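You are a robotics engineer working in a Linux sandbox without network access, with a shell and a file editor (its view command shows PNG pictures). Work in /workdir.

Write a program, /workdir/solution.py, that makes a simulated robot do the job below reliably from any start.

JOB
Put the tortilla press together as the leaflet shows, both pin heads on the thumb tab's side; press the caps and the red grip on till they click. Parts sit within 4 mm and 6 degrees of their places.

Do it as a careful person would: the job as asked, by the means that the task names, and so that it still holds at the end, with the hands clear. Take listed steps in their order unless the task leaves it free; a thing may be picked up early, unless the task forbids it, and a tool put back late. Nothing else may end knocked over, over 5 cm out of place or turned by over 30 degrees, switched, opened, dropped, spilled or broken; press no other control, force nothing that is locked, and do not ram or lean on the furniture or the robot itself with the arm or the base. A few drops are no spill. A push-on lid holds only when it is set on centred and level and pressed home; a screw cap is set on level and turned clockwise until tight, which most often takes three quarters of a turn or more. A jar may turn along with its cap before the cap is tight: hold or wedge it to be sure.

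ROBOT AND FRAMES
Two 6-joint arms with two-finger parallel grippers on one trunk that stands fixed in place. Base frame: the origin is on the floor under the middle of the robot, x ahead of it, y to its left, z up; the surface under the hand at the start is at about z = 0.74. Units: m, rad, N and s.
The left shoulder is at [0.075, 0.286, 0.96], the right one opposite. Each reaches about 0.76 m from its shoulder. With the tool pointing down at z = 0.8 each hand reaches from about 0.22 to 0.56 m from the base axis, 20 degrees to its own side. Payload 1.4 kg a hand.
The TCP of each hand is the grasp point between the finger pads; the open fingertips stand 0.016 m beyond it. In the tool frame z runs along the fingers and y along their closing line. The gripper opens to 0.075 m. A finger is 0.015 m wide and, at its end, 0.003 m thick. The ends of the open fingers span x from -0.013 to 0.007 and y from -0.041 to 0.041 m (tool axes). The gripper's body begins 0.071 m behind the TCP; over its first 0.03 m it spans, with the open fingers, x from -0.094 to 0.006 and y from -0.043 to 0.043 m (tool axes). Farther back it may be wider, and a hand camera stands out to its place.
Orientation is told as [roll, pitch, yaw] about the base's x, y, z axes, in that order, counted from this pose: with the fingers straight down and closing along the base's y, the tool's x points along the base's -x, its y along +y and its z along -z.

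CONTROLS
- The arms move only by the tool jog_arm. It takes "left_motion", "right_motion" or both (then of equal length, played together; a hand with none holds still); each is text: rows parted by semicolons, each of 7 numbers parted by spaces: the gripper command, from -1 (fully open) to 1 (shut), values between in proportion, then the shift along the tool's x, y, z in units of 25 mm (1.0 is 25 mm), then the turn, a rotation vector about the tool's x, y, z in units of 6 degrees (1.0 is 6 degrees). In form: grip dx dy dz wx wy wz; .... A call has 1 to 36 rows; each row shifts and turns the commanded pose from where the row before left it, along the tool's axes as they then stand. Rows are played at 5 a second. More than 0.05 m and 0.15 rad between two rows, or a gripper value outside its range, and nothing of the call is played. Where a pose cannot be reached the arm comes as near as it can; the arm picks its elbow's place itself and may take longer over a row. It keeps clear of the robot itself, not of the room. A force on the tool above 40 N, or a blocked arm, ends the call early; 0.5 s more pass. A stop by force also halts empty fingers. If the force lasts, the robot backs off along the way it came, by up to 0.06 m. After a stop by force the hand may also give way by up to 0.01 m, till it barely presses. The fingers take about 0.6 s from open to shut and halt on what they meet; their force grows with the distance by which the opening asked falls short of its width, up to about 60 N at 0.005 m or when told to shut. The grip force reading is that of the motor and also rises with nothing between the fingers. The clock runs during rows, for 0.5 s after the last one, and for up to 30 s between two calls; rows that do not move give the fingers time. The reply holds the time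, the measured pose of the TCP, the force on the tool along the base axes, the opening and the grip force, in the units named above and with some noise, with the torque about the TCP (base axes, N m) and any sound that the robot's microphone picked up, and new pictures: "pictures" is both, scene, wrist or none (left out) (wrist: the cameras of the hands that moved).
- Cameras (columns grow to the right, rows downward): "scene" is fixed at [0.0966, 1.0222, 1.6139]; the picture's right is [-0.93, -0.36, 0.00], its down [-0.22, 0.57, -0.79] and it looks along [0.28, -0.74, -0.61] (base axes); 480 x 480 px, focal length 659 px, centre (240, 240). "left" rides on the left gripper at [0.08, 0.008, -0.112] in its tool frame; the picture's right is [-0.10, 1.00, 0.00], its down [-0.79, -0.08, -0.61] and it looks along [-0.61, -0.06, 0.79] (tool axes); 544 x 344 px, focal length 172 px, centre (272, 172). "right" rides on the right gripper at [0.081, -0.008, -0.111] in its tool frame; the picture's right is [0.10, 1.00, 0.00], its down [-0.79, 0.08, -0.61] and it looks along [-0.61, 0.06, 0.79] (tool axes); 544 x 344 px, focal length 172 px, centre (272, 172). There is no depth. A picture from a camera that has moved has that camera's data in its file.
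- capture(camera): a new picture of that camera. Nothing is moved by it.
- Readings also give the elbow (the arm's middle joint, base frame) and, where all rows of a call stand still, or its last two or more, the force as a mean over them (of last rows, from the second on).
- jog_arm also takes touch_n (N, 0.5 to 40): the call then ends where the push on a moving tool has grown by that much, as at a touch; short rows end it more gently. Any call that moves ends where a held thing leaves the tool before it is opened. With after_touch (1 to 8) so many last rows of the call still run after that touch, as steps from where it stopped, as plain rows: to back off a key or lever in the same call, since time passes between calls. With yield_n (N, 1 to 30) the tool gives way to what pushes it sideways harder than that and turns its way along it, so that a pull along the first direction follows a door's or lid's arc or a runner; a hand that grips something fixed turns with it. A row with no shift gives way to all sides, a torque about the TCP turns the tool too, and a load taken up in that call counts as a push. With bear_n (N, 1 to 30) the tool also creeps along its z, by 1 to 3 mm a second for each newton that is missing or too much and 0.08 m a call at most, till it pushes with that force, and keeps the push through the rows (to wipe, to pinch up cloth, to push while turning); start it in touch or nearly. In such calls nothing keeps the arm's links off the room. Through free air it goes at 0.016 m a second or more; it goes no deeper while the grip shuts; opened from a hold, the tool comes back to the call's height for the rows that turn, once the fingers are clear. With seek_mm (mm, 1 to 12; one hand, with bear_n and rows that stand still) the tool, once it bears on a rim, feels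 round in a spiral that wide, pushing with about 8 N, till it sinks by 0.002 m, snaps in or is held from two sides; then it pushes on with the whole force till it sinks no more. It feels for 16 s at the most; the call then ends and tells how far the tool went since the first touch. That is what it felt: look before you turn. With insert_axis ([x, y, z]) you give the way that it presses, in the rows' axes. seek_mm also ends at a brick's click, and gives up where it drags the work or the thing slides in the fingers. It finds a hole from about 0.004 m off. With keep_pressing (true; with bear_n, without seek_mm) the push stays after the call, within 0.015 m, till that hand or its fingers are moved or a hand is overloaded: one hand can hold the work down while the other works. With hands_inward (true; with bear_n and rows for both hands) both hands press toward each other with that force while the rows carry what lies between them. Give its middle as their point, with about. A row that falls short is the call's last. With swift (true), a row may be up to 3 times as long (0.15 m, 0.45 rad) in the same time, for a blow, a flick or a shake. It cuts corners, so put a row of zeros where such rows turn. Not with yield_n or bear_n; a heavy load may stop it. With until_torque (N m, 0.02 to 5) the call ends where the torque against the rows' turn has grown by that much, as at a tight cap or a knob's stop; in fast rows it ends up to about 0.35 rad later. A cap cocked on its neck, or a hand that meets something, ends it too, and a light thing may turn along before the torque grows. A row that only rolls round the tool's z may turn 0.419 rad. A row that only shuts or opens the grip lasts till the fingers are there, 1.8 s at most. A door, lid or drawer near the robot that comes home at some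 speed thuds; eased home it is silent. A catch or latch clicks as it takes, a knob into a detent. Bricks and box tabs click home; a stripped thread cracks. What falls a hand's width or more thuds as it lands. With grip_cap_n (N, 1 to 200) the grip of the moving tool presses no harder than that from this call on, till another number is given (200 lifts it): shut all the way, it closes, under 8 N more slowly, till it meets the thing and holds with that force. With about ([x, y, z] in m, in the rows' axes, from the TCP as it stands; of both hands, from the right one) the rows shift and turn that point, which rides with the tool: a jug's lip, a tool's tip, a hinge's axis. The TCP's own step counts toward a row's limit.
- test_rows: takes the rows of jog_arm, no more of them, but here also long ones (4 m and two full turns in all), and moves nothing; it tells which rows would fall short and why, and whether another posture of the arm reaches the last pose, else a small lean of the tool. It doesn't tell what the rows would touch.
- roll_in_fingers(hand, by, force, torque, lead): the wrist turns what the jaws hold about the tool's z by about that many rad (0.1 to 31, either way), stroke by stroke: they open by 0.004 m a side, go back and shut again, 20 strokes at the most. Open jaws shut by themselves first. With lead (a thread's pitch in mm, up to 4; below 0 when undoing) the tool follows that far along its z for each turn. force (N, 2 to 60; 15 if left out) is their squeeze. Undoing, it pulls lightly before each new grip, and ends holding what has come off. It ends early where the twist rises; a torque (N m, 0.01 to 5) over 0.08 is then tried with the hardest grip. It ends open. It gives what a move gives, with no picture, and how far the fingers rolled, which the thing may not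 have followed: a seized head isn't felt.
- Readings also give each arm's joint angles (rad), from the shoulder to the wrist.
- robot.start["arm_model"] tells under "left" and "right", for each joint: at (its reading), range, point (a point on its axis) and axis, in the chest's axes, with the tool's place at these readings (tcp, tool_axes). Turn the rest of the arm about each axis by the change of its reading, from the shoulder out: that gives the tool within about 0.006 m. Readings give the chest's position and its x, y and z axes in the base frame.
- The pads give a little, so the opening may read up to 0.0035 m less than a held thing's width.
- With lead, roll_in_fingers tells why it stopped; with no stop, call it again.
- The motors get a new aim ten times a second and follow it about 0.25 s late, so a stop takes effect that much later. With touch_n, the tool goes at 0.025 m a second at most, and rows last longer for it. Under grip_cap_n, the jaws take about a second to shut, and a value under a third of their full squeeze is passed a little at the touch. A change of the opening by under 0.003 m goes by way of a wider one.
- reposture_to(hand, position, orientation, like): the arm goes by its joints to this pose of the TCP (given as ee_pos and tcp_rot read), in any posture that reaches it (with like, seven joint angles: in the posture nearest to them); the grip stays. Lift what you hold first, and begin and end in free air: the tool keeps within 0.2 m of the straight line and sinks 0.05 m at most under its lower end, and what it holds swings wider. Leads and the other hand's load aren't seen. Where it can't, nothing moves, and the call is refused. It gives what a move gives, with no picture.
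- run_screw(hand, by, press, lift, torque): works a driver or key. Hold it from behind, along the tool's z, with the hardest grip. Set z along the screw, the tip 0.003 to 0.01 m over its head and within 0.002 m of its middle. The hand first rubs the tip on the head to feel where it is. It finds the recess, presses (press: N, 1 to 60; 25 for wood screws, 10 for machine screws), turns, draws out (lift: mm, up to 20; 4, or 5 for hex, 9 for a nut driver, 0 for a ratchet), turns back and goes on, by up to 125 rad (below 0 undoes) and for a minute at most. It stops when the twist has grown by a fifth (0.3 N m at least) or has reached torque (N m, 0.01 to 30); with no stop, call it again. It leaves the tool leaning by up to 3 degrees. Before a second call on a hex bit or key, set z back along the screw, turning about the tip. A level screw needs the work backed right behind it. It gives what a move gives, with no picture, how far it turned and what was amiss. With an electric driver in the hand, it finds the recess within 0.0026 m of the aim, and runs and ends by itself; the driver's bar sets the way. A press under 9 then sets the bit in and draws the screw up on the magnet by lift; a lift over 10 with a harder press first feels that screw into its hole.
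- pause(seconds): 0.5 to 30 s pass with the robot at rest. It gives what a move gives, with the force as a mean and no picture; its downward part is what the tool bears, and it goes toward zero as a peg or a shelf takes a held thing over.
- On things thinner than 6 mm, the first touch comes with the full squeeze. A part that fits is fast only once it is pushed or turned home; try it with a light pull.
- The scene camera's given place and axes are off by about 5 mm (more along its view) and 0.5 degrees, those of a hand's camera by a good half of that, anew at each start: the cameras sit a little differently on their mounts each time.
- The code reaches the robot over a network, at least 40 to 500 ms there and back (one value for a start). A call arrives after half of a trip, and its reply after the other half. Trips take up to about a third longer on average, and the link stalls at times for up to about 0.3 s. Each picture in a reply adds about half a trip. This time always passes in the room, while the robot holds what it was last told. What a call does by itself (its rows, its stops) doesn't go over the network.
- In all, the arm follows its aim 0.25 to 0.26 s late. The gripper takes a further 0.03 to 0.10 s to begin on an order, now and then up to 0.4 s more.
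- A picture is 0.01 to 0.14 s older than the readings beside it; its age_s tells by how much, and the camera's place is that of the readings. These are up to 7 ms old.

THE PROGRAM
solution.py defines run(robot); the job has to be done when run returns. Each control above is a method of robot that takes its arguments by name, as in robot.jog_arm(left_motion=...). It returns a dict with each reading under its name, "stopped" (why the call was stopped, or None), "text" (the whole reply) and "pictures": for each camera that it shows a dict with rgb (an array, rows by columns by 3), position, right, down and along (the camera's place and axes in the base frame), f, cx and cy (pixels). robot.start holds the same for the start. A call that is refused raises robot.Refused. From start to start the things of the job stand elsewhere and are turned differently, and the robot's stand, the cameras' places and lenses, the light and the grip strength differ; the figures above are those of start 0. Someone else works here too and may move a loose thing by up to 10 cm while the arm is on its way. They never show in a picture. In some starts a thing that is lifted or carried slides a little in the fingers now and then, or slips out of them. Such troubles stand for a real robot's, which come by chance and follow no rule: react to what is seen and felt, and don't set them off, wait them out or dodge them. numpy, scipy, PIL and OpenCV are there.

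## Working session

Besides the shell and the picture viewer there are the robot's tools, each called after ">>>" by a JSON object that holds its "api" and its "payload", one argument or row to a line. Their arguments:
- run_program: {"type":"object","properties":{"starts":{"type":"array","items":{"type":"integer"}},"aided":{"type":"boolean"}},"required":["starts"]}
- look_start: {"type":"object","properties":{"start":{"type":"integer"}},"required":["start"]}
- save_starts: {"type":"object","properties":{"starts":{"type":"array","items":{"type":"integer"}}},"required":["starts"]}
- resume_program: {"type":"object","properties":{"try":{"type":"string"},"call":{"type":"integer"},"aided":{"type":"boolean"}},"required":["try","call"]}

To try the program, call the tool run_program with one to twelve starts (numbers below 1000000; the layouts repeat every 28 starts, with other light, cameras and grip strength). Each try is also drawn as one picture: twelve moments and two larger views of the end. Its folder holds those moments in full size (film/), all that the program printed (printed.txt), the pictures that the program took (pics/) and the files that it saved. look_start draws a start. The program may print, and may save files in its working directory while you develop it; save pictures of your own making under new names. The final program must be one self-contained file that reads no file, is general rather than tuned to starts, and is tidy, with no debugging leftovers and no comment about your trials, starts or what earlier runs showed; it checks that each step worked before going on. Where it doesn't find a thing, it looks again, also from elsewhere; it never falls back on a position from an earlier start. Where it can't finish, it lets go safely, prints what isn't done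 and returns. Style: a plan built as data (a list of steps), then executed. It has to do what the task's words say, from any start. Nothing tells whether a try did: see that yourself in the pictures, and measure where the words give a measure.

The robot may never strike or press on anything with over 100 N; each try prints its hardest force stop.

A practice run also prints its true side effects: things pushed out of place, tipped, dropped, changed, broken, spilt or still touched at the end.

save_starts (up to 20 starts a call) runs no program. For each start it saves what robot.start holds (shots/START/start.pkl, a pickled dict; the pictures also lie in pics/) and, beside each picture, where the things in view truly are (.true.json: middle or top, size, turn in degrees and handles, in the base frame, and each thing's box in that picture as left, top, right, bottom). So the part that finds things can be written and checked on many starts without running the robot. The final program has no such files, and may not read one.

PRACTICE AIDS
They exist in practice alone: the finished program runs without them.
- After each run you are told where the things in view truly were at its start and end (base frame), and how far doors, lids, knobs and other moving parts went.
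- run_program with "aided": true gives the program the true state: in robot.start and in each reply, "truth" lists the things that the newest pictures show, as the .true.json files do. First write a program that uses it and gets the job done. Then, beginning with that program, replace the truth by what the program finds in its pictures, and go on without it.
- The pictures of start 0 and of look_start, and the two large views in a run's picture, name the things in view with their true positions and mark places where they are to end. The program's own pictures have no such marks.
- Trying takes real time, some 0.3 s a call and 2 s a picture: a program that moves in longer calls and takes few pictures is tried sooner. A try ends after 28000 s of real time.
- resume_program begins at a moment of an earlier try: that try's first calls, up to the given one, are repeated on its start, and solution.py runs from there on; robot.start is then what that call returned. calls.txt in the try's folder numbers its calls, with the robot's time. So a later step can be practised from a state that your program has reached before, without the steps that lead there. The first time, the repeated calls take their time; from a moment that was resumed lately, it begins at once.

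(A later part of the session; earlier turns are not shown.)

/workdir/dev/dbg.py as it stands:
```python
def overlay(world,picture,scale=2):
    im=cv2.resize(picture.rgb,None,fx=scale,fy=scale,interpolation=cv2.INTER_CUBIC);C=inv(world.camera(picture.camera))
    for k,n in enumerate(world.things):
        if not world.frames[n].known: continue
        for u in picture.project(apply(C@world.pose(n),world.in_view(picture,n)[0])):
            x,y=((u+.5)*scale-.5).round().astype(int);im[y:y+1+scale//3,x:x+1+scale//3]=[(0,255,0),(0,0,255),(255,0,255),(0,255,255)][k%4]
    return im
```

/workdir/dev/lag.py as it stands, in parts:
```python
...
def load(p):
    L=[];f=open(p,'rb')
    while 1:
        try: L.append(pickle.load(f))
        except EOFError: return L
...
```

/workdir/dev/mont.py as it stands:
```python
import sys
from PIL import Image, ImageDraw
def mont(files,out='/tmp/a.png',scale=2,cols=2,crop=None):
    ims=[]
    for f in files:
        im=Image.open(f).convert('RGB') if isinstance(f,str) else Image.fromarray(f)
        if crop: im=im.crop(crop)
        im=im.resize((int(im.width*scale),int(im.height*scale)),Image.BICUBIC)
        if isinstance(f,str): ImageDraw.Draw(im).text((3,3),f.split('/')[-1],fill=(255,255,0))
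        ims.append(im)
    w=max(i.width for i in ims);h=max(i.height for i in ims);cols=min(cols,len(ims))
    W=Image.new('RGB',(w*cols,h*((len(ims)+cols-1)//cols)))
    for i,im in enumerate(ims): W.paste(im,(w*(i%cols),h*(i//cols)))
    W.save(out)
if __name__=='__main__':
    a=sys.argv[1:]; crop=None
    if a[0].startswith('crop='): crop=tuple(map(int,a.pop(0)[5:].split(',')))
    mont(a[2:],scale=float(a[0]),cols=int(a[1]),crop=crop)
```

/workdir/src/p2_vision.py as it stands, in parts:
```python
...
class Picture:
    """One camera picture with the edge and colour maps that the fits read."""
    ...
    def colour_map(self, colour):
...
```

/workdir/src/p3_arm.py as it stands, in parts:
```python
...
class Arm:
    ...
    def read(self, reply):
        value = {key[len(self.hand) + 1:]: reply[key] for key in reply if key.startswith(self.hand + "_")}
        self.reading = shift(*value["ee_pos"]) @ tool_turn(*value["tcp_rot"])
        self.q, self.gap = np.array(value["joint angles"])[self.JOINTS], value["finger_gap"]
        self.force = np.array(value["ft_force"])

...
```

```bash
cd /workdir; cat src/p3_arm.py; cat dev/ex.py; cat dev/hook.py; cat dev/build.py
```

```text
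# ---------------------------------------------------------------- arms

class Arm:
    """One arm: its kinematics, its newest readings and the joint angles that it was last told."""

    JOINTS = [0, 1, 3, 4, 5, 6]
    PLAY = np.array([4.5, 20, 12, 9.5, 11, 9.5]) * 0.001  # how far friction holds each joint behind its aim

    def __init__(self, start, hand):
        model, chest = start["arm_model"][hand], np.array(start["chest position"])
        self.zero, limits, points, axes = (np.array(model[key])[self.JOINTS] for key in ("at", "range", "point", "axis"))
        self.hand, self.points, self.axes = hand, points + chest, axes / norm(axes)[:, None]
        self.low, self.high = limits[:, 0] + [0.1, 0.1, 0.35, 0.06, 0.1, 0.06], limits[:, 1] - 0.06
        self.tool = pose(model["tcp"] + chest, Rotation.from_matrix(np.transpose(model["tool_axes"])).as_matrix())
        self.read(start)
        self.tool_in_camera = inv(Picture(hand, start["pictures"][hand]).given_pose) @ self.reading
        self.aim, self.lead, self.grip = self.q.copy(), np.zeros(6), -1.0

    def read(self, reply):
        value = {key[len(self.hand) + 1:]: reply[key] for key in reply if key.startswith(self.hand + "_")}
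        self.reading = shift(*value["ee_pos"]) @ tool_turn(*value["tcp_rot"])
        self.q, self.gap = np.array(value["joint angles"])[self.JOINTS], value["finger_gap"]
        self.force = np.array(value["ft_force"])

    def forward(self, q):
        """The tool's pose, and its twist (in its own axes) for a turn of each joint."""
        T, screws = np.eye(4), []
        for point, axis, R in zip(self.points, self.axes, turn(self.axes * (q - self.zero)[:, None])):
            direction = T[:3, :3] @ axis
            screws.append(np.r_[np.cross(apply(T, point), direction), direction])
            T = T @ pose(point - R @ point, R)
        T = T @ self.tool
        return T, adjoint(inv(T)) @ np.transpose(screws)

    def inverse(self, goal, q=None):
        """The joint angles for a pose, or None where it is out of reach."""
        q, weight = self.zero if q is None else q, np.array([1, 1, 1, 0.2, 0.2, 0.2])
        for _ in range(40):
            T, J = self.forward(q)
            error, J = twist_of(inv(T) @ goal) * weight, J * weight[:, None]
            if norm(error) < 0.02 * MM:
                return q
            step = J.T @ np.linalg.solve(J @ J.T + 2e-5 * np.eye(6), error)
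            q = np.clip(q + step * min(1, 0.4 / np.abs(step).max()), self.low, self.high)
        return None

    def aims_along(self, path, share=1.0):
        """Aims that make the joints follow a path: where one turns back, its aim crosses the friction's play."""
        aims, first = [], self.lead
        for before, q in zip([self.q, *path], path):
            self.lead = (self.lead + (q - before) / 0.0008).clip(-1, 1)
            aims.append(self.aim + q - self.q + share * (self.lead - first) * self.PLAY)
        return aims

    def rows(self, aims):
        poses = [self.forward(q)[0] for q in (self.aim, *aims)]
        steps = [twist_of(inv(a) @ b) / np.repeat([25 * MM, 6 * DEG], 3) for a, b in zip(poses, poses[1:])]
        return ";".join(" ".join("%.4f" % v for v in (self.grip, *step)) for step in steps)


class Rig:
    """The robot and what it knows: moves to true poses, grips and looks."""

    def __init__(self, robot, things):
        self.robot, self.world = robot, World(things)
        self.arms = {hand: Arm(robot.start, hand) for hand in HANDS}
        self.take(robot.start)
        self.mounts = {hand: [] for hand in HANDS}
        for hand in HANDS:
            self.calibrate(Picture(hand, robot.start["pictures"][hand]))

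    def take(self, reply):
        for hand, arm in self.arms.items():
            arm.read(reply)
            self.moved(hand)
        return reply

    def moved(self, hand):
        arm = self.arms[hand]
        self.world.hand_moved(hand, arm.reading, arm.forward(arm.q)[1], arm.gap)

    def calibrate(self, picture):
        mount = true_mount(picture, self.arms[picture.camera].gap)
        if mount is not None:
            nominal = nominal_mount(picture.camera)
            self.mounts[picture.camera].append(twist_of(inv(nominal) @ mount))
            self.world.mount[picture.camera] = nominal @ twist(np.median(self.mounts[picture.camera], 0))

    def picture(self, camera):
        picture = Picture(camera, self.robot.capture(camera=camera)["pictures"][camera])
        if camera == "scene":
            self.world.frames["scene"].local = picture.given_pose
        else:
            self.arms[camera].reading = picture.given_pose @ self.arms[camera].tool_in_camera
            self.moved(camera)
        return picture

    def look(self, camera, names):
        return self.world.fit(self.picture(camera), names)

    def joints_for(self, hand, goal, q=None):
        """The joint angles at which the hand is expected to be truly at a pose, or None."""
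        arm, world = self.arms[hand], self.world
        offsets = world.x[world.frames[hand + " joints"].slot]
        here = arm.forward(arm.q + offsets)[0]
        rest = twist_of(inv(here) @ world.pose(hand)) * fading(here, goal)
        q = arm.inverse(goal @ inv(twist(rest)), q if q is None else q + offsets)
        return q if q is None else q - offsets

    def travel(self, hand, goal):
        """A long move by the joints, from free air to free air."""
        arm, q = self.arms[hand], self.joints_for(hand, goal)
        if q is None:
            raise Trouble(f"the {hand} hand does not reach there")
        T, arm.lead = arm.forward(q)[0], ((q - arm.q) / 0.05).clip(-1, 1)
        orientation = Rotation.from_matrix((T @ inv(FINGERS_DOWN))[:3, :3]).as_euler("xyz")
        self.take(self.robot.reposture_to(hand=hand, position=T[:3, 3].tolist(), orientation=orientation.tolist(),
                                          like=np.insert(q, 2, 0).tolist()))
        arm.aim = q
        self.play(hand, [q] * 2)

    def play(self, hand, aims, **options):
        arm = self.arms[hand]
        for k in range(0, len(aims), 36):
            reply = self.take(self.robot.jog_arm(**{hand + "_motion": arm.rows(aims[k:k + 36])}, pictures="none", **options))
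            arm.aim = aims[k:k + 36][-1]
            if reply["stopped"] or "bear_n" in options:
                arm.aim, arm.lead = arm.q, np.zeros(6)
                break
            if "out of reach" in reply["text"]:
                arm.aim = arm.q + arm.lead * arm.PLAY
                raise Trouble(f"the {hand} hand was held back on its way")
        return reply

    def glide(self, hand, *goals, step=15 * MM, **options):
        """Straight moves through true poses."""
        arm, here, path = self.arms[hand], self.world.pose(hand), []
        for goal in goals:
            way = twist_of(inv(here) @ goal)
            count = int(np.ceil(max(norm(way[:3]) / step, norm(way[3:]) / min(0.08, 6 * step), 1e-9)))
            for k in range(count):
                path.append(self.joints_for(hand, between(here, goal, (k + 1) / count), path[-1] if path else arm.q))
                if path[-1] is None:
                    raise Trouble(f"the {hand} hand does not reach there")
            here = goal
        return self.play(hand, arm.aims_along(path + path[-1:]), **options)

    def miss(self, hand, goal, point=(0, 0, 0)):
        """How far a point of the tool is from where it should be; a degree counts as 0.7 mm."""
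        T = self.world.pose(hand)
        return norm(np.r_[apply(T, point) - apply(goal, point), 0.04 * turn_of(T[:3, :3] @ goal[:3, :3].T)])

    def trim(self, hand, goal, tolerance, point=(0, 0, 0), tries=12):
        """Nudges the joints until the hand rests at a pose in free air."""
        arm = self.arms[hand]
        for _ in range(tries):
            if self.miss(hand, goal, point) < tolerance:
                return True
            before, q = arm.q, self.joints_for(hand, goal, arm.q)
            if q is None:
                break
            aim = arm.aims_along([before + 0.9 * (q - before)], 0.7)[0]
            self.play(hand, [arm.aim + (aim - arm.aim) * t for t in (0.5, 0.85, 1, 1)])
            arm.lead = arm.lead * np.where(np.abs(arm.q - before) < 0.0015, 0.8, 1)
        return False

    def open_to(self, hand, gap, **options):
        """Sets the fingers' opening; zero shuts them."""
        arm = self.arms[hand]
        arm.grip = 1 - 2 * gap / 0.075
        return self.play(hand, [arm.aim] * 3, **options)

THINGS={'base':'base','lid':'lid','lever':'lever','lid board':'lid board','pin board':'pin board','pin1':'pin','pin2':'pin','cap1':'cap','cap2':'cap','grip':'grip'}
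def tp(x,y,z,r=0,p=0,w=0): return shift(x*MM,y*MM,z*MM)@tool_turn(r*DEG,p*DEG,w*DEG)
def mm(x=0,y=0,z=0): return shift(x*MM,y*MM,z*MM)
def level(T): return shift(*T[:3,3])@spin(z=heading(T))
def seed(g,start):
    sys.path.insert(0,'/workdir/dev');from geo import true_pose
    tr=json.load(open(f'/workdir/shots/{start}/pics/000_scene.true.json'))['things'];by=lambda n:[true_pose(t) for t in tr if t['name']==n]
    for n,T in zip(THINGS,by('press base')+by('press lid')+by('press lever')+by('lid board')+by('pin board')+by('brass pin')+by('pin cap')+by('lever grip')):
        g.world.put(n,T,spread_of(3,3,.3,.1,.1,2) if n in('base','lid board','pin board') else spread_of(3,3,.7,.5,.5,2))
def servo(g,hand,goal,looks,tol=1.0,tries=3,point=(0,0,0),**kw):
    if g.miss(hand,goal())>0.006: g.glide(hand,goal(),**kw)
    for k in range(tries):
        g.trim(hand,goal(),0.8*tol*MM,point)
        for c,n in looks: g.look(c,n)
        e=(apply(g.world.pose(hand),point)-apply(goal(),point))*1000;a=turn_of(g.world.pose(hand)[:3,:3]@goal()[:3,:3].T)/DEG
        say('   servo',e,a)
        if g.miss(hand,goal(),point)<1.2*tol*MM: return True
def attach(g,hand,name,sp=(1.5,1.5,1.5,1.5,2,1.5)): g.world.put(name,g.world.pose(name),spread_of(*sp),hand)
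def carry_goal(g,hand,name,T): return T@inv(g.world.pose(name,hand))
def bring(g,hand,name,T,looks,tol=1.0,at=(0,0,0),**kw):
    return servo(g,hand,lambda:carry_goal(g,hand,name,g.world.pose('base')@T),looks,tol,point=apply(g.world.pose(name,hand),np.array(at)*MM),**kw)
def sp(x=0,y=0,z=0): return spin(x*DEG,y*DEG,z*DEG)
def rel(g,n,at=(0,0,0)): A=g.world.pose(n,'base');say('   REL',n,show(A@mm(*at)))
def feed(g,h,n,T,d0,d1,tip,steps=30,step=2.5,owe=12,circle=1.5):
    w=g.world;a=g.arms[h];owed=0;k=0
    def state(): A=inv(T(0))@w.pose(n,'base');return A,(apply(A,tip)-tip)*1000
    for it in range(steps):
        A,e=state();d=e[1]
        if d>d1-0.5: return True
        adv=min(step,d1-d,owe-owed);off=np.zeros(2)
        if adv<0.5*step and d<d1-step: k+=1;off=circle*np.array([np.cos(2.4*k),np.sin(2.4*k)])*min(1.5,np.sqrt(k/4))
        goal=carry_goal(g,h,n,w.pose('base')@mm(off[0],0,off[1])@T(d+adv))
        QUIET[0]=1;q=g.joints_for(h,goal,a.q);before=a.q;aim=a.aims_along([q],0.7)[0];r=g.play(h,[a.aim+(aim-a.aim)*t for t in (0.5,0.85,1,1)]);QUIET[0]=0
        a.lead=a.lead*np.where(np.abs(a.q-before)<0.0015,0.8,1)
        A,e=state();owed=max(0,owed+adv-(e[1]-d));say('    feed',g.robot.n,e,turn_of(A[:3,:3])/DEG,'owed %.1f'%owed,off,a.force)
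STIFF=np.array([80,80,80,16,11,10.])
def lean(g,h,F,point=(0,0,0.016),rows=6):
    """change the aim so that the hand's push grows by F (room axes)"""
    a=g.arms[h];T,J=a.forward(a.q);f=g.world.pose(h)[:3,:3].T@np.array(F,float)
    aim=a.aim+J.T@np.r_[f,np.cross(point,f)]/STIFF
    return g.play(h,[a.aim+(aim-a.aim)*t for t in np.linspace(0,1,rows+1)[1:]]+[aim])
def sig(g,n,at):
    w=g.world;J=w.relative_sway(n,'base');R=w.pose(n,'base')[:3,:3];at=np.array(at)*MM
    J=R@(J[:3]+np.cross(J[3:].T,at).T);return np.sqrt(np.diag(J@w.P@J.T))*1000
def rel(g,n,at=(0,0,0)): A=g.world.pose(n,'base');say('   REL',n,show(A@mm(*at)),'sig',np.round(sig(g,n,at),2).tolist())


import pickle,os,json,sys,time
np.set_printoptions(linewidth=220,suppress=True,precision=1)
exec(open('/workdir/dev/dbg.py').read())
LOG=open('dev.txt','w',buffering=1)
def say(*a): print(*a,file=LOG)
def show(T): return '%s %s'%(T[:3,3]*1000,np.degrees(Rotation.from_matrix(T[:3,:3]).as_euler('xyz')))
class Counted:
    def __init__(s,robot,n=0): s.r=robot;s.start=robot.start;s.Refused=robot.Refused;s.n=n;s.truth=None
    def __getattr__(s,k):
        def f(**kw):
            s.n+=1;o=getattr(s.r,k)(**kw);s.last=o
            if k!='capture' and not (QUIET[0] and not o['stopped'] and 'reach' not in o['text']):
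                hs=[h for h in HANDS if h+'_motion' in kw or kw.get('hand')==h]
                extra=[l for l in o['text'].split('\n') if not l.startswith(('time_s','left_','right_','chest','left joints','right joints'))]
                say(s.n,k[:4],*['%s p%s gap %.1f F%s'%(h[0],np.array(o[h+'_ee_pos'])*1000,o[h+'_finger_gap']*1000,o[h+'_ft_force']) for h in hs],{a:b for a,b in kw.items() if a not in('left_motion','right_motion','pictures','hand','position','orientation','like')} or '',*extra)
            elif o.get('truth'): s.truth=o['truth']
            return o
        return f
_fit=World.fit
def fit(self,picture,names):
    T0=self.pose(picture.camera);r=_fit(self,picture,names);c=twist_of(inv(T0)@self.pose(picture.camera))
    if not getattr(self,'quiet',0):
        say('  ',CUR[0].n,'look',picture.camera,'d%.1f/%.1f'%(norm(c[:3])*1000,norm(c[3:])/DEG),' | '.join('%s %.2f %s'%(n,q,show(self.pose(n,self.frames[n].parent))) for n,q in r.items()))
        os.makedirs('ov',exist_ok=True);cv2.imwrite('ov/%03d_%s.jpg'%(CUR[0].n,picture.camera),overlay(self,picture)[:,:,::-1],[1,92])
    return r
World.fit=fit
CUR=[None];QUIET=[0]
_trim=Rig.trim
def trim(self,hand,goal,tolerance,point=(0,0,0),tries=12):
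    QUIET[0]=1;n=CUR[0].n;m=self.miss(hand,goal,point);r=_trim(self,hand,goal,tolerance,point,tries);QUIET[0]=0;say('   trim %d calls %.1f -> %.1f'%(CUR[0].n-n,m*1000,self.miss(hand,goal,point)*1000));return r
Rig.trim=trim
def save(g,tag):
    w=g.world
    d=dict(n=g.robot.n,frames={k:(f.local,f.parent,f.known) for k,f in w.frames.items()},x=w.x,P=w.P,mount=w.mount,seen=w.last_seen,arms={h:a.__dict__ for h,a in g.arms.items()},
           job={k:v for k,v in g.__dict__.items() if k not in('robot','world','arms')},start=START[0])
    pickle.dump(d,open('state_%s.pkl'%tag,'wb'));say('== saved',tag,'call',g.robot.n)
START=[None]
def begin(robot,make,resume=None):
    if not resume:
        START[0]=robot.start;CUR[0]=Counted(robot);return make(CUR[0])
    d=pickle.load(open(resume,'rb'));c=CUR[0]=Counted(robot,d['n']);now=robot.start;c.start=START[0]=d['start'];g=make(c);w=g.world
    for k,(a,b,e) in d['frames'].items(): f=w.frames[k];f.local,f.parent,f.known=a,b,e
    w.x,w.P,w.mount=d['x'],d['P'],d['mount'];g.__dict__.update(d['job'])
    for h in HANDS: g.arms[h].__dict__.update(d['arms'][h])
    w.last_seen=d['seen'];g.take(now);return g
_play=Rig.play
LAG=[]
def play(self,hand,aims,**o):
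    a=self.arms[hand];q0,a0=a.q.copy(),a.aim.copy();r=_play(self,hand,aims,**o)
    LAG.append((CUR[0].n,hand,a0,q0,np.array(aims),a.q.copy(),a.gap,a.force));pickle.dump(LAG[-1],LAGF);LAGF.flush();return r
LAGF=open('lag.pkl','wb')
Rig.play=play
import sys
parts=['src/p1_shapes.py','src/p2_vision.py','src/p3_arm.py']+sys.argv[1:]
open('solution.py','w').write(''.join(open(p).read() for p in parts))
```

```bash
cd /workdir; for f in e3 e7 e9 e10 e11 e12 e13 t3 off dbg geo obs r4; do echo "#### $f"; cat dev/$f.py; done; cat dev/tl.sh; ls runs | tail -30
```

```text
#### e3

def run(robot):
    g=begin(robot,lambda r:Rig(r,THINGS));w=g.world;seed(g,0);P=w.pose
    for h in HANDS: g.travel(h,tp(490,220*SIDE[h],960,0,-15,0))
    g.look('left',['base','lid','lever','lid board']);g.look('right',['base','pin board','pin1','pin2','cap1','cap2','grip'])
    # stiffness: press the shut right fingers on the table
    log=[];a=g.arms['right'];g.open_to('right',0)
    for o in ((0,-30,90),(0,-30,0),(25,0,0)):
        g.travel('right',tp(300,-330,840,*o));g.glide('right',tp(300,-330,757,*o))
        for F in ((0,0,-5),(0,0,-10),(0,3,-12),(3,0,-14),(0,-4,-15),(-4,0,-15),(0,0,-8)):
            T,J=a.forward(a.q);aim=a.q+J[:3].T@T[:3,:3].T@np.array(F)/np.array([80,80,80,30,15,15])
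            r=g.play('right',[a.aim+(aim-a.aim)*t for t in np.linspace(0,1,6)[1:]]+[aim]*3)
            T,J=a.forward(a.q);log.append((a.aim-a.q,-J.T@np.r_[T[:3,:3].T@a.force,T[:3,:3].T@r['right_torque']],r['stopped']))
        q=g.joints_for('right',tp(300,-330,840,*o));g.play('right',[a.aim+(q-a.aim)*t for t in np.linspace(0,1,10)[1:]])
    pickle.dump(log,open('log.pkl','wb'));g.open_to('right',0.075)
    g.travel('right',tp(330,-270,930,0,-15,30))
    G=tp(-97,0,64,0,-15,0)
    g.travel('left',mm(z=70)@P('base')@G);g.look('left',['base'])
    servo(g,'left',lambda:mm(z=35)@P('base')@G,[('left',['base'])],2)
    g.glide('left',P('base')@G)
    g.open_to('left',0);attach(g,'left','base');g.look('left',['base'])
    goal=carry_goal(g,'left','base',shift(0.33,0,TABLE))
    g.glide('left',goal,step=0.01);g.glide('left',goal,step=0.01)
    w.loosen('base',spread_of(3,3,3,2,3,3));w.loosen('left',w.HAND_SPREAD*1.5);g.look('left',['base']);say('base',show(P('base')))
    g.open_to('left',0.075);w.put('base',level(mm(z=(TABLE-P('base')[2,3])*1000)@P('base')),spread_of(7,7,.3,.1,.1,3));w.loosen('left',w.HAND_SPREAD)
    g.glide('left',mm(z=70)@P('left'));g.look('left',['base','lid board']);g.look('right',['base','pin board'])
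    save(g,'base')
    G=tp(8,0,27,0,-15,0)
    g.travel('left',mm(z=100)@P('lid')@G);g.open_to('left',0.036);g.look('left',['lid','lever'])
    servo(g,'left',lambda:mm(z=25)@P('lid')@G,[('left',['lid'])],2)
    servo(g,'left',lambda:P('lid')@G,[('left',['lid'])],2,step=0.008)
    g.open_to('left',0);attach(g,'left','lid');g.look('left',['lid'])
    g.glide('left',mm(z=90)@P('left'),step=0.01);w.loosen('lid',spread_of(1,1,1,1,3,1));g.look('left',['lid','lever']);say('lid',show(P('lid')))
    save(g,'lidup')
    g.travel('right',P('base')@tp(140,-140,80,0,-20,0))
    S=mm(0.3,0,20.1);L=[('left',['lid','base']),('right',['lid','base'])];K=(97,0,0)
    g.glide('left',mm(z=30)@P('left'),carry_goal(g,'left','lid',P('base')@mm(z=85)@S))
    for c,n in L: g.look(c,n)
    bring(g,'left','lid',mm(z=65)@S,L,2,at=K)
    bring(g,'left','lid',mm(0,5,33)@S@sp(x=10),L,1.2,at=K,step=0.006)
    for T in (mm(0,5,27)@S@sp(x=10),mm(0,5,22)@S@sp(x=10),mm(0,-2,21)@S@sp(x=10),mm(0,-1,13)@S):
        g.glide('left',carry_goal(g,'left','lid',P('base')@T),step=0.003)
        for c,n in L: g.look(c,n)
        rel(g,'lid',K)
    bring(g,'left','lid',mm(0,0,9)@S,L,1,at=K,step=0.003,tries=2)
    for z in (2,-4,-8):
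        g.glide('left',carry_goal(g,'left','lid',P('base')@mm(z=z)@S),step=0.003)
        for c,n in L: g.look(c,n)
        rel(g,'lid',K)
    g.open_to('left',0.036);w.put('lid',P('lid'),spread_of(2,1,2,1,1,1),'base')
    g.glide('left',mm(z=70)@P('left'))
    for c,n in L: g.look(c,n)
    save(g,'lidin')
#### e7

def run(robot):
    g=begin(robot,lambda r:Rig(r,THINGS),'/workdir/runs/017_start0/state_lidin.pkl');w=g.world;P=w.pose;h='right';n='pin1'
    g.glide(h,mm(z=70)@P(h))
    g.travel('left',P('base')@tp(140,150,90,0,-20,0))
    G=lambda:shift(*P(n)[:3,3])@spin(z=heading(P(n)))@tp(0,27,0,0,-25,90)@mm(z=-9)
    L=[(h,[n,'pin2','pin board'])]
    g.travel(h,mm(z=80)@G());g.open_to(h,0.026);g.look(*L[0])
    servo(g,h,lambda:mm(z=22)@G(),L,1.5)
    servo(g,h,G,L,1.5,step=0.006,tries=2)
    g.open_to(h,0);attach(g,h,n,(2,2,2,3,0.1,3));g.look(h,[n])
    g.glide(h,mm(z=50)@P(h),step=0.01);w.loosen(n,spread_of(1,1,1,2,0,1));g.look(h,[n])
    save(g,'pinup')
    T=lambda d:mm(HINGE[0],-EAR_OUT-87+d,HINGE[1]);L=[(h,[n,'base','lid']),('left',[n,'base','lid'])]
    g.glide(h,carry_goal(g,h,n,P('base')@mm(z=25)@T(-15)))
    for c in L: g.look(*c)
    bring(g,h,n,T(-4),L,0.8,at=(0,87,0),step=0.006);rel(g,n,(0,87,0))
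    save(g,'pinat')
    a=g.arms[h];axis=P(n,h)[:3,1]
    g.play(h,[a.aim]*3,bear_n=5,seek_mm=4,insert_axis=axis.tolist())
    w.loosen(n,spread_of(1,1,1,2,0,1));w.loosen('base',spread_of(2,2,0,0,0,1));w.loosen('lid',spread_of(1,1,.5,.3,.3,1))
    for c in L: g.look(*c)
    rel(g,n,(0,87,0));save(g,'seek')
#### e9

def run(robot):
    g=begin(robot,lambda r:Rig(r,THINGS),'/workdir/runs/018_start0/state_pinat.pkl');w=g.world;P=w.pose;h='right';n='pin1'
    T=lambda d:mm(HINGE[0],-EAR_OUT-87+d,HINGE[1]);L=[('left',[n,'base','lid']),(h,[n,'base','lid'])];tip=np.array([0,87*MM,0])
    g.open_to('left',0.075)
    g.glide('left',P('base')@tp(75,75,85,10,-50,10))
    for c in L: g.look(*c);rel(g,n,(0,87,0))
    rel(g,'lid',(97.2,-20,9.9))
    bring(g,h,n,T(-3),L,0.5,at=(0,87,0),step=0.006,tries=5);rel(g,n,(0,87,0))
    save(g,'aligned')
    for k in range(10):
        d=(inv(T(0))@P(n,'base'))[1,3]*1000
        feed(g,h,n,T,d,d+6,tip,steps=2,circle=0,owe=99)
        w.loosen(n,spread_of(.1,.3,.1,.4,0,.2));w.loosen('base',spread_of(.3,.3,0,0,0,.2));w.loosen('lid',spread_of(.3,.3,.1,.05,.05,.2))
        for c in L: g.look(*c)
        rel(g,n,(0,87,0));rel(g,'lid',(97.2,-20,9.9));say('   base',show(P('base')))
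    save(g,'fed')
#### e10

def run(robot):
    g=begin(robot,lambda r:Rig(r,THINGS),'/workdir/runs/021_start0/state_fed.pkl');w=g.world;P=w.pose;h='right';n='pin1'
    T=lambda d:mm(HINGE[0],-EAR_OUT-87+d,HINGE[1]);L=[('left',[n,'base','lid']),(h,[n,'base','lid'])];tip=np.array([0,87*MM,0])
    d=(inv(T(0))@P(n,'base'))[1,3]*1000
    g.open_to(h,0.034);w.put(n,P('base')@T(d),spread_of(.4,1.5,.4,.7,0,.7),'base')
    G=lambda:P(n)@tp(0,-3,0,0,-42,90)
    g.glide(h,G(),step=0.008)
    for c in L: g.look(*c)
    servo(g,h,G,L,1.5,tries=2)
    g.open_to(h,0,grip_cap_n=30);g.play(h,[g.arms[h].aim]*4);attach(g,h,n,(1,1,1,1,0,1))
    for c in L: g.look(*c)
    rel(g,n,(0,87,0));save(g,'head')
    for k in range(9):
        d=(inv(T(0))@P(n,'base'))[1,3]*1000
        feed(g,h,n,T,d,d+12,tip,steps=3,circle=0,owe=99,step=3)
        w.loosen(n,spread_of(.1,.3,.1,.4,0,.2));w.loosen('base',spread_of(.3,.5,0,0,0,.3));w.loosen('lid',spread_of(.3,.3,.1,.05,.05,.2))
        for c in L: g.look(*c)
        rel(g,n,(0,87,0));rel(g,'lid',(97.2,-20,9.9));say('   base',show(P('base')))
    save(g,'home')
#### e11

def run(robot):
    g=begin(robot,lambda r:Rig(r,THINGS),'/workdir/runs/022_start0/state_home.pkl');w=g.world;P=w.pose;h='right';n='pin1'
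    T=lambda d:mm(HINGE[0],-EAR_OUT-87+d,HINGE[1]);L=[('left',[n,'base','lid']),(h,[n,'base','lid'])];tip=np.array([0,87*MM,0])
    a=g.arms[h];g.play(h,[a.aim+(a.q-a.aim)*t for t in (.3,.6,1,1)]);a.lead*=0
    g.open_to(h,0.034,grip_cap_n=200);w.put('lid',P('base')@mm(.3,0,20.1),spread_of(.5,1,.3,.3,.3,.7),'base');w.loosen('base',spread_of(3,4,0,0,0,2))
    w.put(n,P('base')@T(71),spread_of(.3,3,.3,.4,0,.4),'base')
    g.glide(h,P('base')@mm(y=-20)@inv(P('base'))@P(h),step=0.008)
    for c in L: g.look(*c)
    rel(g,n,(0,87,0));g.open_to(h,0.004)
    G=lambda d:P('base')@T(d)@tp(0,-17,6,0,-42,90)
    servo(g,h,lambda:G(67),L,1.5,tries=2)
    for d in (73,76,78,80,82):
        g.glide(h,G(d),step=0.003);w.loosen(n,spread_of(0,2,0,0,0,0));w.loosen('base',spread_of(1,1,0,0,0,.7))
        for c in L: g.look(*c)
        rel(g,n,(0,87,0));say('   hand',show(P(h,'base')),'base',show(P('base')))
    g.play(h,[a.aim+(a.q-a.aim)*t for t in (.3,.6,1,1)]);a.lead*=0
    g.glide(h,G(50),mm(z=80)@G(50));g.travel('left',tp(330,260,900,0,-15,0))
    save(g,'pinhome')
    n='cap1';C=lambda:level(P(n))@tp(0,8,0,0,-20,0)@mm(z=-8);L=[(h,['cap1','cap2','pin2','grip'])]
    g.travel(h,mm(z=80)@C());g.open_to(h,0.032);g.look(*L[0])
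    servo(g,h,lambda:mm(z=25)@C(),L,1.5)
    servo(g,h,C,L,1.5,step=0.006,tries=2)
    g.open_to(h,0);attach(g,h,n,(2,2,2,2,0.1,2));g.look(h,[n])
    g.glide(h,mm(z=110)@P(h),step=0.01);g.look(h,[n])
    D=shift(0.29,0.14,TABLE+0.009)
    g.travel(h,mm(z=110)@D@tp(0,8,0,0,-20,0));g.look(h,[n,'base','lid'])
    servo(g,h,lambda:carry_goal(g,h,n,mm(z=15)@D),[(h,[n,'base','lid'])],2,tries=1)
    g.glide(h,carry_goal(g,h,n,mm(z=-3)@D),step=0.004);g.open_to(h,0.032);w.put(n,D,spread_of(4,4,.3,.1,0,4))
    g.glide(h,mm(z=50)@P(h),step=0.01);g.look(h,[n,'base','lid']);g.glide(h,mm(z=60)@P(h));g.look(h,[n,'base','lid'])
    g.travel(h,tp(380,-200,900,0,-30,70))
    save(g,'capdown')
    h='left';C=lambda:level(P(n))@tp(0,20,9,0,-42,-90);L=[(h,[n,'base','lid'])]
    g.travel(h,mm(z=70)@C());g.open_to(h,0.036);g.look(*L[0])
    servo(g,h,lambda:mm(z=20)@C(),L,1.5)
    servo(g,h,C,L,1.5,step=0.006,tries=2)
    g.open_to(h,0);attach(g,h,n,(2,2,2,3,0.1,2));g.look(h,[n])
    g.glide(h,mm(z=40)@P(h),step=0.01);g.look(*L[0])
    save(g,'capup')
#### e12

def run(robot):
    g=begin(robot,lambda r:Rig(r,THINGS),'/workdir/runs/023_start0/state_pinhome.pkl');w=g.world;P=w.pose;h='right'
    g.travel('left',tp(300,450,930,0,-15,0))
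    n='cap1';C=lambda:level(P(n))@tp(0,8,0,0,-20,0)@mm(z=-10);L=[(h,['cap1','cap2','pin2','grip'])]
    g.travel(h,mm(z=80)@C());g.open_to(h,0.032);g.look(*L[0])
    servo(g,h,lambda:mm(z=25)@C(),L,1.5)
    servo(g,h,C,L,1.5,step=0.006,tries=2)
    g.open_to(h,0);attach(g,h,n,(2,2,2,2,0.1,2));g.look(h,[n])
    g.glide(h,mm(z=110)@P(h),step=0.01);g.look(h,[n])
    D=P('base')@mm(22,45,36.4)
    g.travel(h,mm(z=110)@D@tp(0,8,0,0,-20,0));g.look(h,[n,'base','lid'])
    servo(g,h,lambda:carry_goal(g,h,n,mm(z=15)@D),[(h,[n,'base','lid'])],2,tries=1)
    g.glide(h,carry_goal(g,h,n,mm(z=-3)@D),step=0.004);g.open_to(h,0.032);w.put(n,D,spread_of(4,4,.3,.1,0,4))
    g.glide(h,mm(z=50)@P(h),step=0.01);g.look(h,[n,'base','lid']);g.glide(h,mm(z=60)@P(h));g.look(h,[n,'base','lid'])
    g.travel(h,tp(380,-250,900,0,-30,70))
    save(g,'capdown')
    h='left';C=lambda:level(P(n))@tp(0,20,9,0,-42,-90);L=[(h,[n,'base','lid'])]
    g.travel(h,mm(z=70)@C());g.open_to(h,0.036);g.look(*L[0])
    servo(g,h,lambda:mm(z=20)@C(),L,1.5)
    servo(g,h,C,L,1.5,step=0.006,tries=2)
    g.open_to(h,0);attach(g,h,n,(2,2,2,3,0.1,2));g.look(h,[n])
    g.glide(h,mm(z=40)@P(h),step=0.01);g.look(*L[0])
    save(g,'capup')
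#### e13

def run(robot):
    g=begin(robot,lambda r:Rig(r,THINGS),'/workdir/runs/025_start0/state_capup.pkl');w=g.world;P=w.pose;n='cap1'
    w.put('lid',P('base')@mm(.3,0,20.1),spread_of(.5,1,.3,.3,.3,.7),'base');w.loosen('base',spread_of(2,2,0,0,0,1.5));w.loosen('pin1',spread_of(0,2,0,0,0,0))
    T=lambda d:mm(HINGE[0],44-d,HINGE[1]);L=[('left',[n,'pin1','base','lid']),('right',[n,'pin1','base','lid'])]
    g.look(*L[0])
    g.glide('left',carry_goal(g,'left',n,P('base')@mm(z=25)@T(-30)));g.look(*L[0])
    G=lambda d:P('base')@mm(HINGE[0],-EAR_OUT-12+d,HINGE[1])@tp(0,-17,6,0,-45,90)
    g.open_to('right',0.004);g.travel('right',mm(z=50)@G(-30));g.look(*L[1])
    servo(g,'right',lambda:G(-5),L[1:],1.2)
    bring(g,'left',n,T(-12),L[:1],1.0,tries=2);rel(g,n)
    bring(g,'left',n,T(-3),L[:1],0.6,tries=4);rel(g,n);rel(g,'pin1',(0,87,0))
    g.glide('right',G(2),step=0.003)
    for c in L: g.look(*c)
    save(g,'capat')
    for k in range(4):
        d=-(inv(T(0))@P(n,'base'))[1,3]*1000
        for _ in range(2):
            d=-(inv(T(0))@P(n,'base'))[1,3]*1000;g.glide('left',carry_goal(g,'left',n,P('base')@T(d+2.5)),step=0.001)
        for c in L: g.look(*c)
        rel(g,n);say('   right',show(P('right','base')),'base',show(P('base')))
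    save(g,'capon')
    for k in range(10):
        y=P('base')[:3,1]
        lean(g,'right',2*y,rows=3);lean(g,'left',-2*y,point=P(n,'left')[:3,3],rows=3)
        w.loosen('base',spread_of(1,1,0,0,0,.7));w.loosen(n,spread_of(.3,.3,.3,.5,0,.5))
        for c in L: g.look(*c)
        rel(g,n);say('   right',show(P('right','base')),'base',show(P('base')))
#### t3
exec(open('/workdir/dev/off.py').read())
TH={'base':'base','lid':'lid','lever':'lever','pin1':'pin','pin2':'pin','cap1':'cap','cap2':'cap','grip':'grip'}
H={"base": TABLE, "lid": 0.7555, "lever": 0.767, "pin": 0.7567, "cap": 0.757, "grip": 0.759}
NM={'base':'press base','lid':'press lid','lever':'press lever','pin':'brass pin','cap':'pin cap','grip':'lever grip'}
_fit=World.fit;M=[]
def fit(s,p,n): r=_fit(s,p,n);M.append(round(list(r.values())[0],2) if r else 0);return r
World.fit=fit
wide=int(sys.argv[1])
for s in map(int,sys.argv[2:]):
    L=pickle.load(open(f'runs/011_start{s}/log.pkl','rb'))
    class R: start=L[0]
    g=Rig(R,TH);w=g.world
    tr=json.load(open(f'/workdir/shots/{s}/pics/000_scene.true.json'))['things']
    for h,rep,names in (('left',L[1],['lid','lever','base']),('right',L[2],['base','grip','pin1','pin2','cap1','cap2'])):
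        p=Picture(h,rep['pictures'][h]);a=g.arms[h];a.reading=p.given_pose@a.tool_in_camera;a.q=a.inverse(a.reading);g.moved(h)
        w.fit(p,w.things)
        for n in names:
            if w.frames[n].known: continue
            k=TH[n];M.clear();t0=time.time()
            ok=w.find(p,n,H[k],np.arange(-180,180,6)*DEG if wide else np.arange(-24,25,6)*DEG,0.3 if k in('base','lid','lever') else 0.23,spread_of(5,5,.3 if k=='base' else 2,.3,.3,4))
            P=w.pose(n);T=[true_pose(t) for t in tr if t['name']==NM[k]]
            e=min([twist_of(inv(t)@P) for t in T],key=lambda e:norm(e[:3])) if T else np.full(6,np.nan)
            print(s,h[0],n,ok,M,(e[:3]*1000).round(),(e[5]/DEG).round(),'%.1fs'%(time.time()-t0))
#### off
import sys,pickle,json,time,glob,os; sys.path.insert(0,'/workdir/dev')
from mont import mont
exec(''.join(open('/workdir/'+p).read() for p in sorted(glob.glob('src/p[1-4]_*.py',root_dir='/workdir')))+open('/workdir/dev/dbg.py').read())
from geo import true_pose
np.set_printoptions(linewidth=200,suppress=True,precision=2)
def tp(x,y,z,r,p,w): return shift(x,y,z)@tool_turn(r*DEG,p*DEG,w*DEG)
#### dbg
def overlay(world,picture,scale=2):
    im=cv2.resize(picture.rgb,None,fx=scale,fy=scale,interpolation=cv2.INTER_CUBIC);C=inv(world.camera(picture.camera))
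    for k,n in enumerate(world.things):
        if not world.frames[n].known: continue
        for u in picture.project(apply(C@world.pose(n),world.in_view(picture,n)[0])):
            x,y=((u+.5)*scale-.5).round().astype(int);im[y:y+1+scale//3,x:x+1+scale//3]=[(0,255,0),(0,0,255),(255,0,255),(0,255,255)][k%4]
    return im
#### geo
from vis import *
G0=dict(R=80,dz0=5,dz1=16,yi=21.5,yo=31.5,nx0=-114,nx1=-80,ntop=71,nr=7,ez0=5,nhx=-97,nhz=56,hr=5,fx0=84,fx1=114,ftop=44,fr=7,fhx=99,fhz=29,bx0=110,btop=28,pz=11,
 lR=80,lt=9,lw=8,lx0=-71,lx0t=-62,lh=26,lxb=45,lh2=20,kx0=81,kx1=109,kz0=0,kz1=25,kw=20.5,kr=4,khx=97,khz=12,
 vx0=-12,vx1=12,vw=20.5,vz=11,vr=4,bw=7,bz0=-7,bz1=9,bx1=145,tr=6,tz=1,tx1=195,
 sr=4,hl=12,tabA=-125,tabW=11,tabR=100,lx1=85,rw=1.3,rh=1.5,rl=71,bt=6,lby=130,lbx=115,hr2=4.5,hr3=4.5,tabz=2,pl=87,cl=15,gl=67,cr=9,gr=11,br=1.5,lbt=6)
def base(g):
    p=[prism('z',circle(g['R'],96),g['dz0'],g['dz1'])]
    for s in (-1,1):
        lo,hi=sorted([s*g['yi'],s*g['yo']])
        p+=[prism('y',rrect(g['nx0'],g['nx1'],g['pz'],g['ntop'],[g['nr']]*2+[0,0]),lo,hi),prism('y',rrect(g['fx0'],g['fx1'],g['pz'],g['ftop'],[g['fr']]*2+[0,0]),lo,hi)]
        for c in ((g['nhx'],g['nhz']),(g['fhx'],g['fhz'])): p+=[ring('y',g['hr'],c,lo,-1),ring('y',g['hr'],c,hi,1)]
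    p+=[prism('z',rrect(g['nx0'],g['fx1'],-g['yo']+.01,g['yo']-.01),g['ez0'],g['pz']),prism('z',rrect(g['bx0'],g['fx1'],-g['yi'],g['yi']),g['pz'],g['btop'])]
    return p
def lid(g):
    p=[prism('z',circle(g['lR'],96),0,g['lt']),
       prism('y',[(g['lx1'],g['lt']),(g['lx1'],g['lh2']),(g['lxb'],g['lh']),(g['lx0t'],g['lh']),(g['lx0'],g['lt'])],-g['lw'],g['lw']),
       prism('y',rrect(g['kx0'],g['kx1'],g['kz0'],g['kz1'],g['kr']),-g['kw'],g['kw']),
       prism('z',rrect(79,g['tabR'],-g['tabW'],g['tabW'],[6,0,0,6]),g['tabz'],g['lt'],turn=g['tabA'])]
    p+=[prism('z',rrect(12,g['rl'],-g['rw'],g['rw']),g['lt'],g['lt']+g['rh'],turn=a,sides=False) for a in (45,90,135,-45,-90,-135)]
    return p+[ring('y',g['hr2'],(g['khx'],g['khz']),s*g['kw'],s) for s in (-1,1)]
def lever(g):
    p=[prism('y',rrect(g['vx0'],g['vx1'],-g['vz'],g['vz'],g['vr']),-g['vw'],g['vw']),
       prism('x',rrect(-g['bw'],g['bw'],g['bz0'],g['bz1']),g['vx1'],g['bx1']),
       prism('x',circle(g['tr'],24,(0,g['tz'])),g['bx1'],g['tx1'])]
    return p+[ring('y',g['hr3'],(0,0),s*g['vw'],s) for s in (-1,1)]
def pin(g): return [prism('y',circle(9,24),0,g['hl']),prism('y',circle(g['sr'],16),g['hl'],g['pl'])]
def cap(g): return [prism('y',circle(g['cr'],24),0,g['cl'])]
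def grip(g): return [prism('y',circle(g['gr'],24),0,g['gl'])]
def lboard(g): return [prism('z',rrect(-115,115,-130,130,8),0,g['lbt'])]
def pboard(g): return [prism('z',rrect(-115,115,-75,75,8),0,g['bt'])]
B={'press base':base,'press lid':lid,'press lever':lever,'brass pin':pin,'pin cap':cap,'lever grip':grip,'lid board':lboard,'pin board':pboard}
def true_pose(t):
    n=t['name'];c=np.array(t['centre']);y=np.radians(t['yaw']+(90 if n in('press base','press lid','press lever','lid board','pin board') else 180));R=Rz(y)
    off={'press base':[0,0,35.5],'press lid':[14.5,-3,13],'press lever':[91.5,0,0],'brass pin':[0,43.5,0],'pin cap':[0,8,0],'lever grip':[0,35,0],'lid board':[0,0,8],'pin board':[0,0,6.5]}[n]
    return pose(c-R@np.array(off)/1000,R)
#### obs
exec(open('/workdir/dev/r2.py').read().split("if __name__")[0].replace("for h in HANDS: print(h,A[h].low,A[h].high)",""))
from scipy.spatial import cKDTree
def box(x0,x1,y,z0,z1,s=8):
    g=np.stack(np.meshgrid(*[np.linspace(a,b,int((b-a)/s)+2) for a,b in((x0,x1),(-y,y),(z0,z1))]),-1).reshape(-1,3)
    return g[(g[:,0]==x0)|(g[:,0]==x1)|(abs(g[:,1])==y)|(g[:,2]==z0)|(g[:,2]==z1)]
def cloud(gap):
    v=np.random.default_rng(0).normal(size=(150,3));v/=norm(v)[:,None]
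    F=[box(-8-0.72*(16-z),7,gap/2+3+0.3*(16-z),z,z+.1) for z in range(-64,17,8)]
    return np.vstack(F+[box(-94,8,50,-105,-64),box(-76,-12,35,-200,-105),v*30+[80,0,-112]])*MM
def dist(TL,gl,TR,gr): return cKDTree(apply(TL,CL[gl])).query(apply(TR,CL[gr]))[0].min()*1000
CL={g:cloud(g) for g in (0,4,8,18,75)}
class Fake(Picture):
    def __init__(s,cam): s.camera=cam;s.f=172;s.centre=np.array([272,172.]);s.size=np.array([544,344])
    def nearest_edges(s,at,n,t): return np.zeros(len(at)),np.full(len(at),.7)
def mm(x=0,y=0,z=0): return shift(x*MM,y*MM,z*MM)
def sigma(hole,TL,gl=0,d=-3):
    w=World({'base':'base','lid':'lid','lever':'lever','pin':'pin'});PIN=mm(hole[0],-EAR_OUT-87+d,hole[1]);TR=PIN@T(0,27,0,0,-25,90)@mm(z=-9)
    w.hand_moved('left',TL,np.eye(6),gl*MM);w.hand_moved('right',TR,np.eye(6),.008)
    w.put('base',np.eye(4),spread_of(2,2,.3,.1,.1,1));w.put('lid',mm(.3,0,20.1),spread_of(1,1,.3,.3,.3,1),'base');w.put('pin',PIN,spread_of(1,2,2,3,0,1),'right')
    if hole==PIVOT: w.put('lever',mm(hole[0],0,hole[1]),spread_of(1,1,.3,.3,.3,1),'base')
    for c in HANDS:
        p=Fake(c);_,w.P=w._fine_fit(p,[n for n in w.things if w.frames[n].known],w.x.copy())
    J=w.relative_sway('pin','base');J=J[:3]+np.cross(J[3:].T,[0,.087,0]).T;return np.sqrt(np.diag(J@w.P@J.T))*1000
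def right_poses(hole):
    PIN=lambda d:mm(hole[0],-EAR_OUT-87+d,hole[1])
    return [(PIN(d)@T(0,27,0,0,-25,90)@mm(z=-9),8) for d in (0,38)]+[(PIN(75)@T(0,-17,6,0,-42,90),4)]
def clear(hole,TL,gl): return [dist(TL,gl,TR,g) for TR,g in right_poses(hole)]
if __name__=='__main__':
    print('run020',clear(HINGE,T(100,37,87,25,-35,0),0),sigma(HINGE,T(100,37,87,25,-35,0)))
    print('run019',clear(HINGE,T(175,65,70,0,-22,0),0),sigma(HINGE,T(175,65,70,0,-22,0)))
    print('run021',clear(HINGE,T(75,75,85,10,-50,10),75),sigma(HINGE,T(75,75,85,10,-50,10),75))
    for hole in (HINGE,PIVOT):
        for TR,g in right_poses(hole): print([marg(A['right'],shift(.345,y,TABLE)@TR) for y in (-.046,.074)])
    parts=[(np.eye(4),SHAPES['base'].solids),(mm(0,0,20),SHAPES['lid'].solids),(mm(-97,0,56),SHAPES['lever'].solids)]
    rng=np.random.default_rng(1)
    for hole in (HINGE,PIVOT):
        def cost(v):
            TL=T(*v);pts=apply(TL,CL[0])
            if pts[:,2].min()<.05 or pts[:,0].min()<-.175: return 9
            if max(depth_in(s,apply(inv(P),pts)).max() for P,s in parts[:2+(hole==PIVOT)])>-.015: return 9
            if min(clear(hole,TL,0))<28: return 9
            for y in (-.046,.074):
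                q=A['left'].inverse(shift(.345,y,TABLE)@TL)
                if q is None or np.minimum(q-A['left'].low,A['left'].high-q).min()<.1: return 9
            s=sigma(hole,TL);return np.hypot(s[0],s[2])
        pop=[];t0=time.time()
        while time.time()-t0<60:
            v=rng.uniform([-150,-60,60,-40,-75,-170],[200,160,150,40,0,40]);c=cost(v)
            if c<9: pop.append((c,v))
        while time.time()-t0<130:
            pop=sorted(pop,key=lambda a:a[0])[:12];v=pop[rng.integers(len(pop))][1]+rng.normal(size=6)*7;pop.append((cost(v),v))
        for c,v in sorted(pop,key=lambda a:a[0])[:6]: print(hole,round(c,2),v.round(),sigma(hole,T(*v)),'cam',apply(T(*v),[.08,0,-.112])*1000)
#### r4
exec(open('/workdir/dev/r2.py').read().split("if __name__")[0].replace("for h in HANDS: print(h,A[h].low,A[h].high)",""))
for y in (-.056,0,.05,.084):
    for x in (.475,.50,.52):
        print(y,x,[(p,r,round(A['right'].inverse(T(x*1000,y*1000,808,r,p,0))[2],2)) for p in (-10,-15,-20,-25,-30) for r in (0,15) if A['right'].inverse(T(x*1000,y*1000,808,r,p,0)) is not None][:5])
for s in range(28):
    for P in truth(s)('lever grip'):
        print(s,P[:2,3],[(l,p) for l in (0,5,10,15,20,25) for p in (-10,-20) if all(A['right'].inverse(shift(z=z)@shift(*P[:3,3])@spin(z=heading(P))@spin(y=-l*DEG)@T(0,45,0,0,p,90)@shift(z=-.013)) is not None for z in (0,.07))][:3])
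#!/bin/bash
# short view of the newest log: tl.sh [from-pattern] [width]
D=$(ls -d /workdir/runs/* | tail -1); echo $D; sed -n "/${1:-.}/,\$p" $D/dev.txt | sed -E 's/(\| )?([a-z0-9 ]+ [01]\.[0-9]{2}) \[[^]]*\] \[[^]]*\]/\2/g' | cut -c1-${2:-330}
006_start1
007_start1
008_start1
009_start1
010_start0
011_start10
011_start12
011_start14
011_start17
011_start2
011_start20
011_start24
011_start26
011_start4
011_start7
012_start0
013_start0
014_start0
015_start0
016_start0
017_start0
018_start0
019_start0
020_start0
021_start0
022_start0
023_start0
024_start0
025_start0
026_start0
```

View /workdir/start0/pics/000_scene.png

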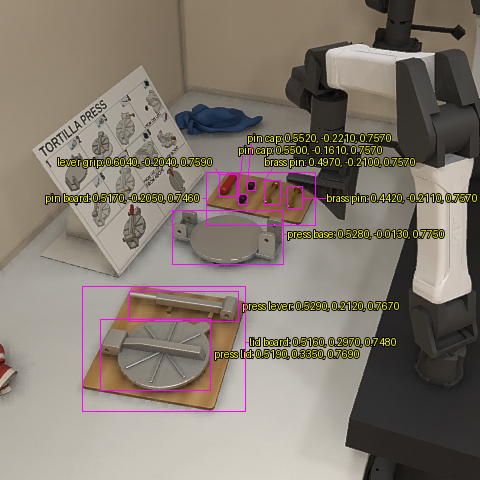

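```bash
cd /workdir; cat > dev/t4.py <<'E'
exec(open('/workdir/dev/off.py').read())
ims=[]
for s in (2,4,7,10,12,14,17,20,24,26):
    L=pickle.load(open(f'runs/011_start{s}/log.pkl','rb'))
    p=Picture('right',L[2]['pictures']['right'])
    m=p.colour_map('brass')
    a=p.rgb[40:240,150:400];b=(a*0.4+m[40:240,150:400,None]*150).astype(np.uint8)
    ims.append(np.vstack([a,b]))
im=np.vstack([np.hstack(ims[:5]),np.hstack(ims[5:])])
cv2.imwrite('/tmp/a.png',cv2.resize(im,None,fx=1.5,fy=1.5,interpolation=cv2.INTER_CUBIC)[:,:,::-1])
E
OMP_NUM_THREADS=1 python3 dev/t4.py
```

```text
(no output)
```

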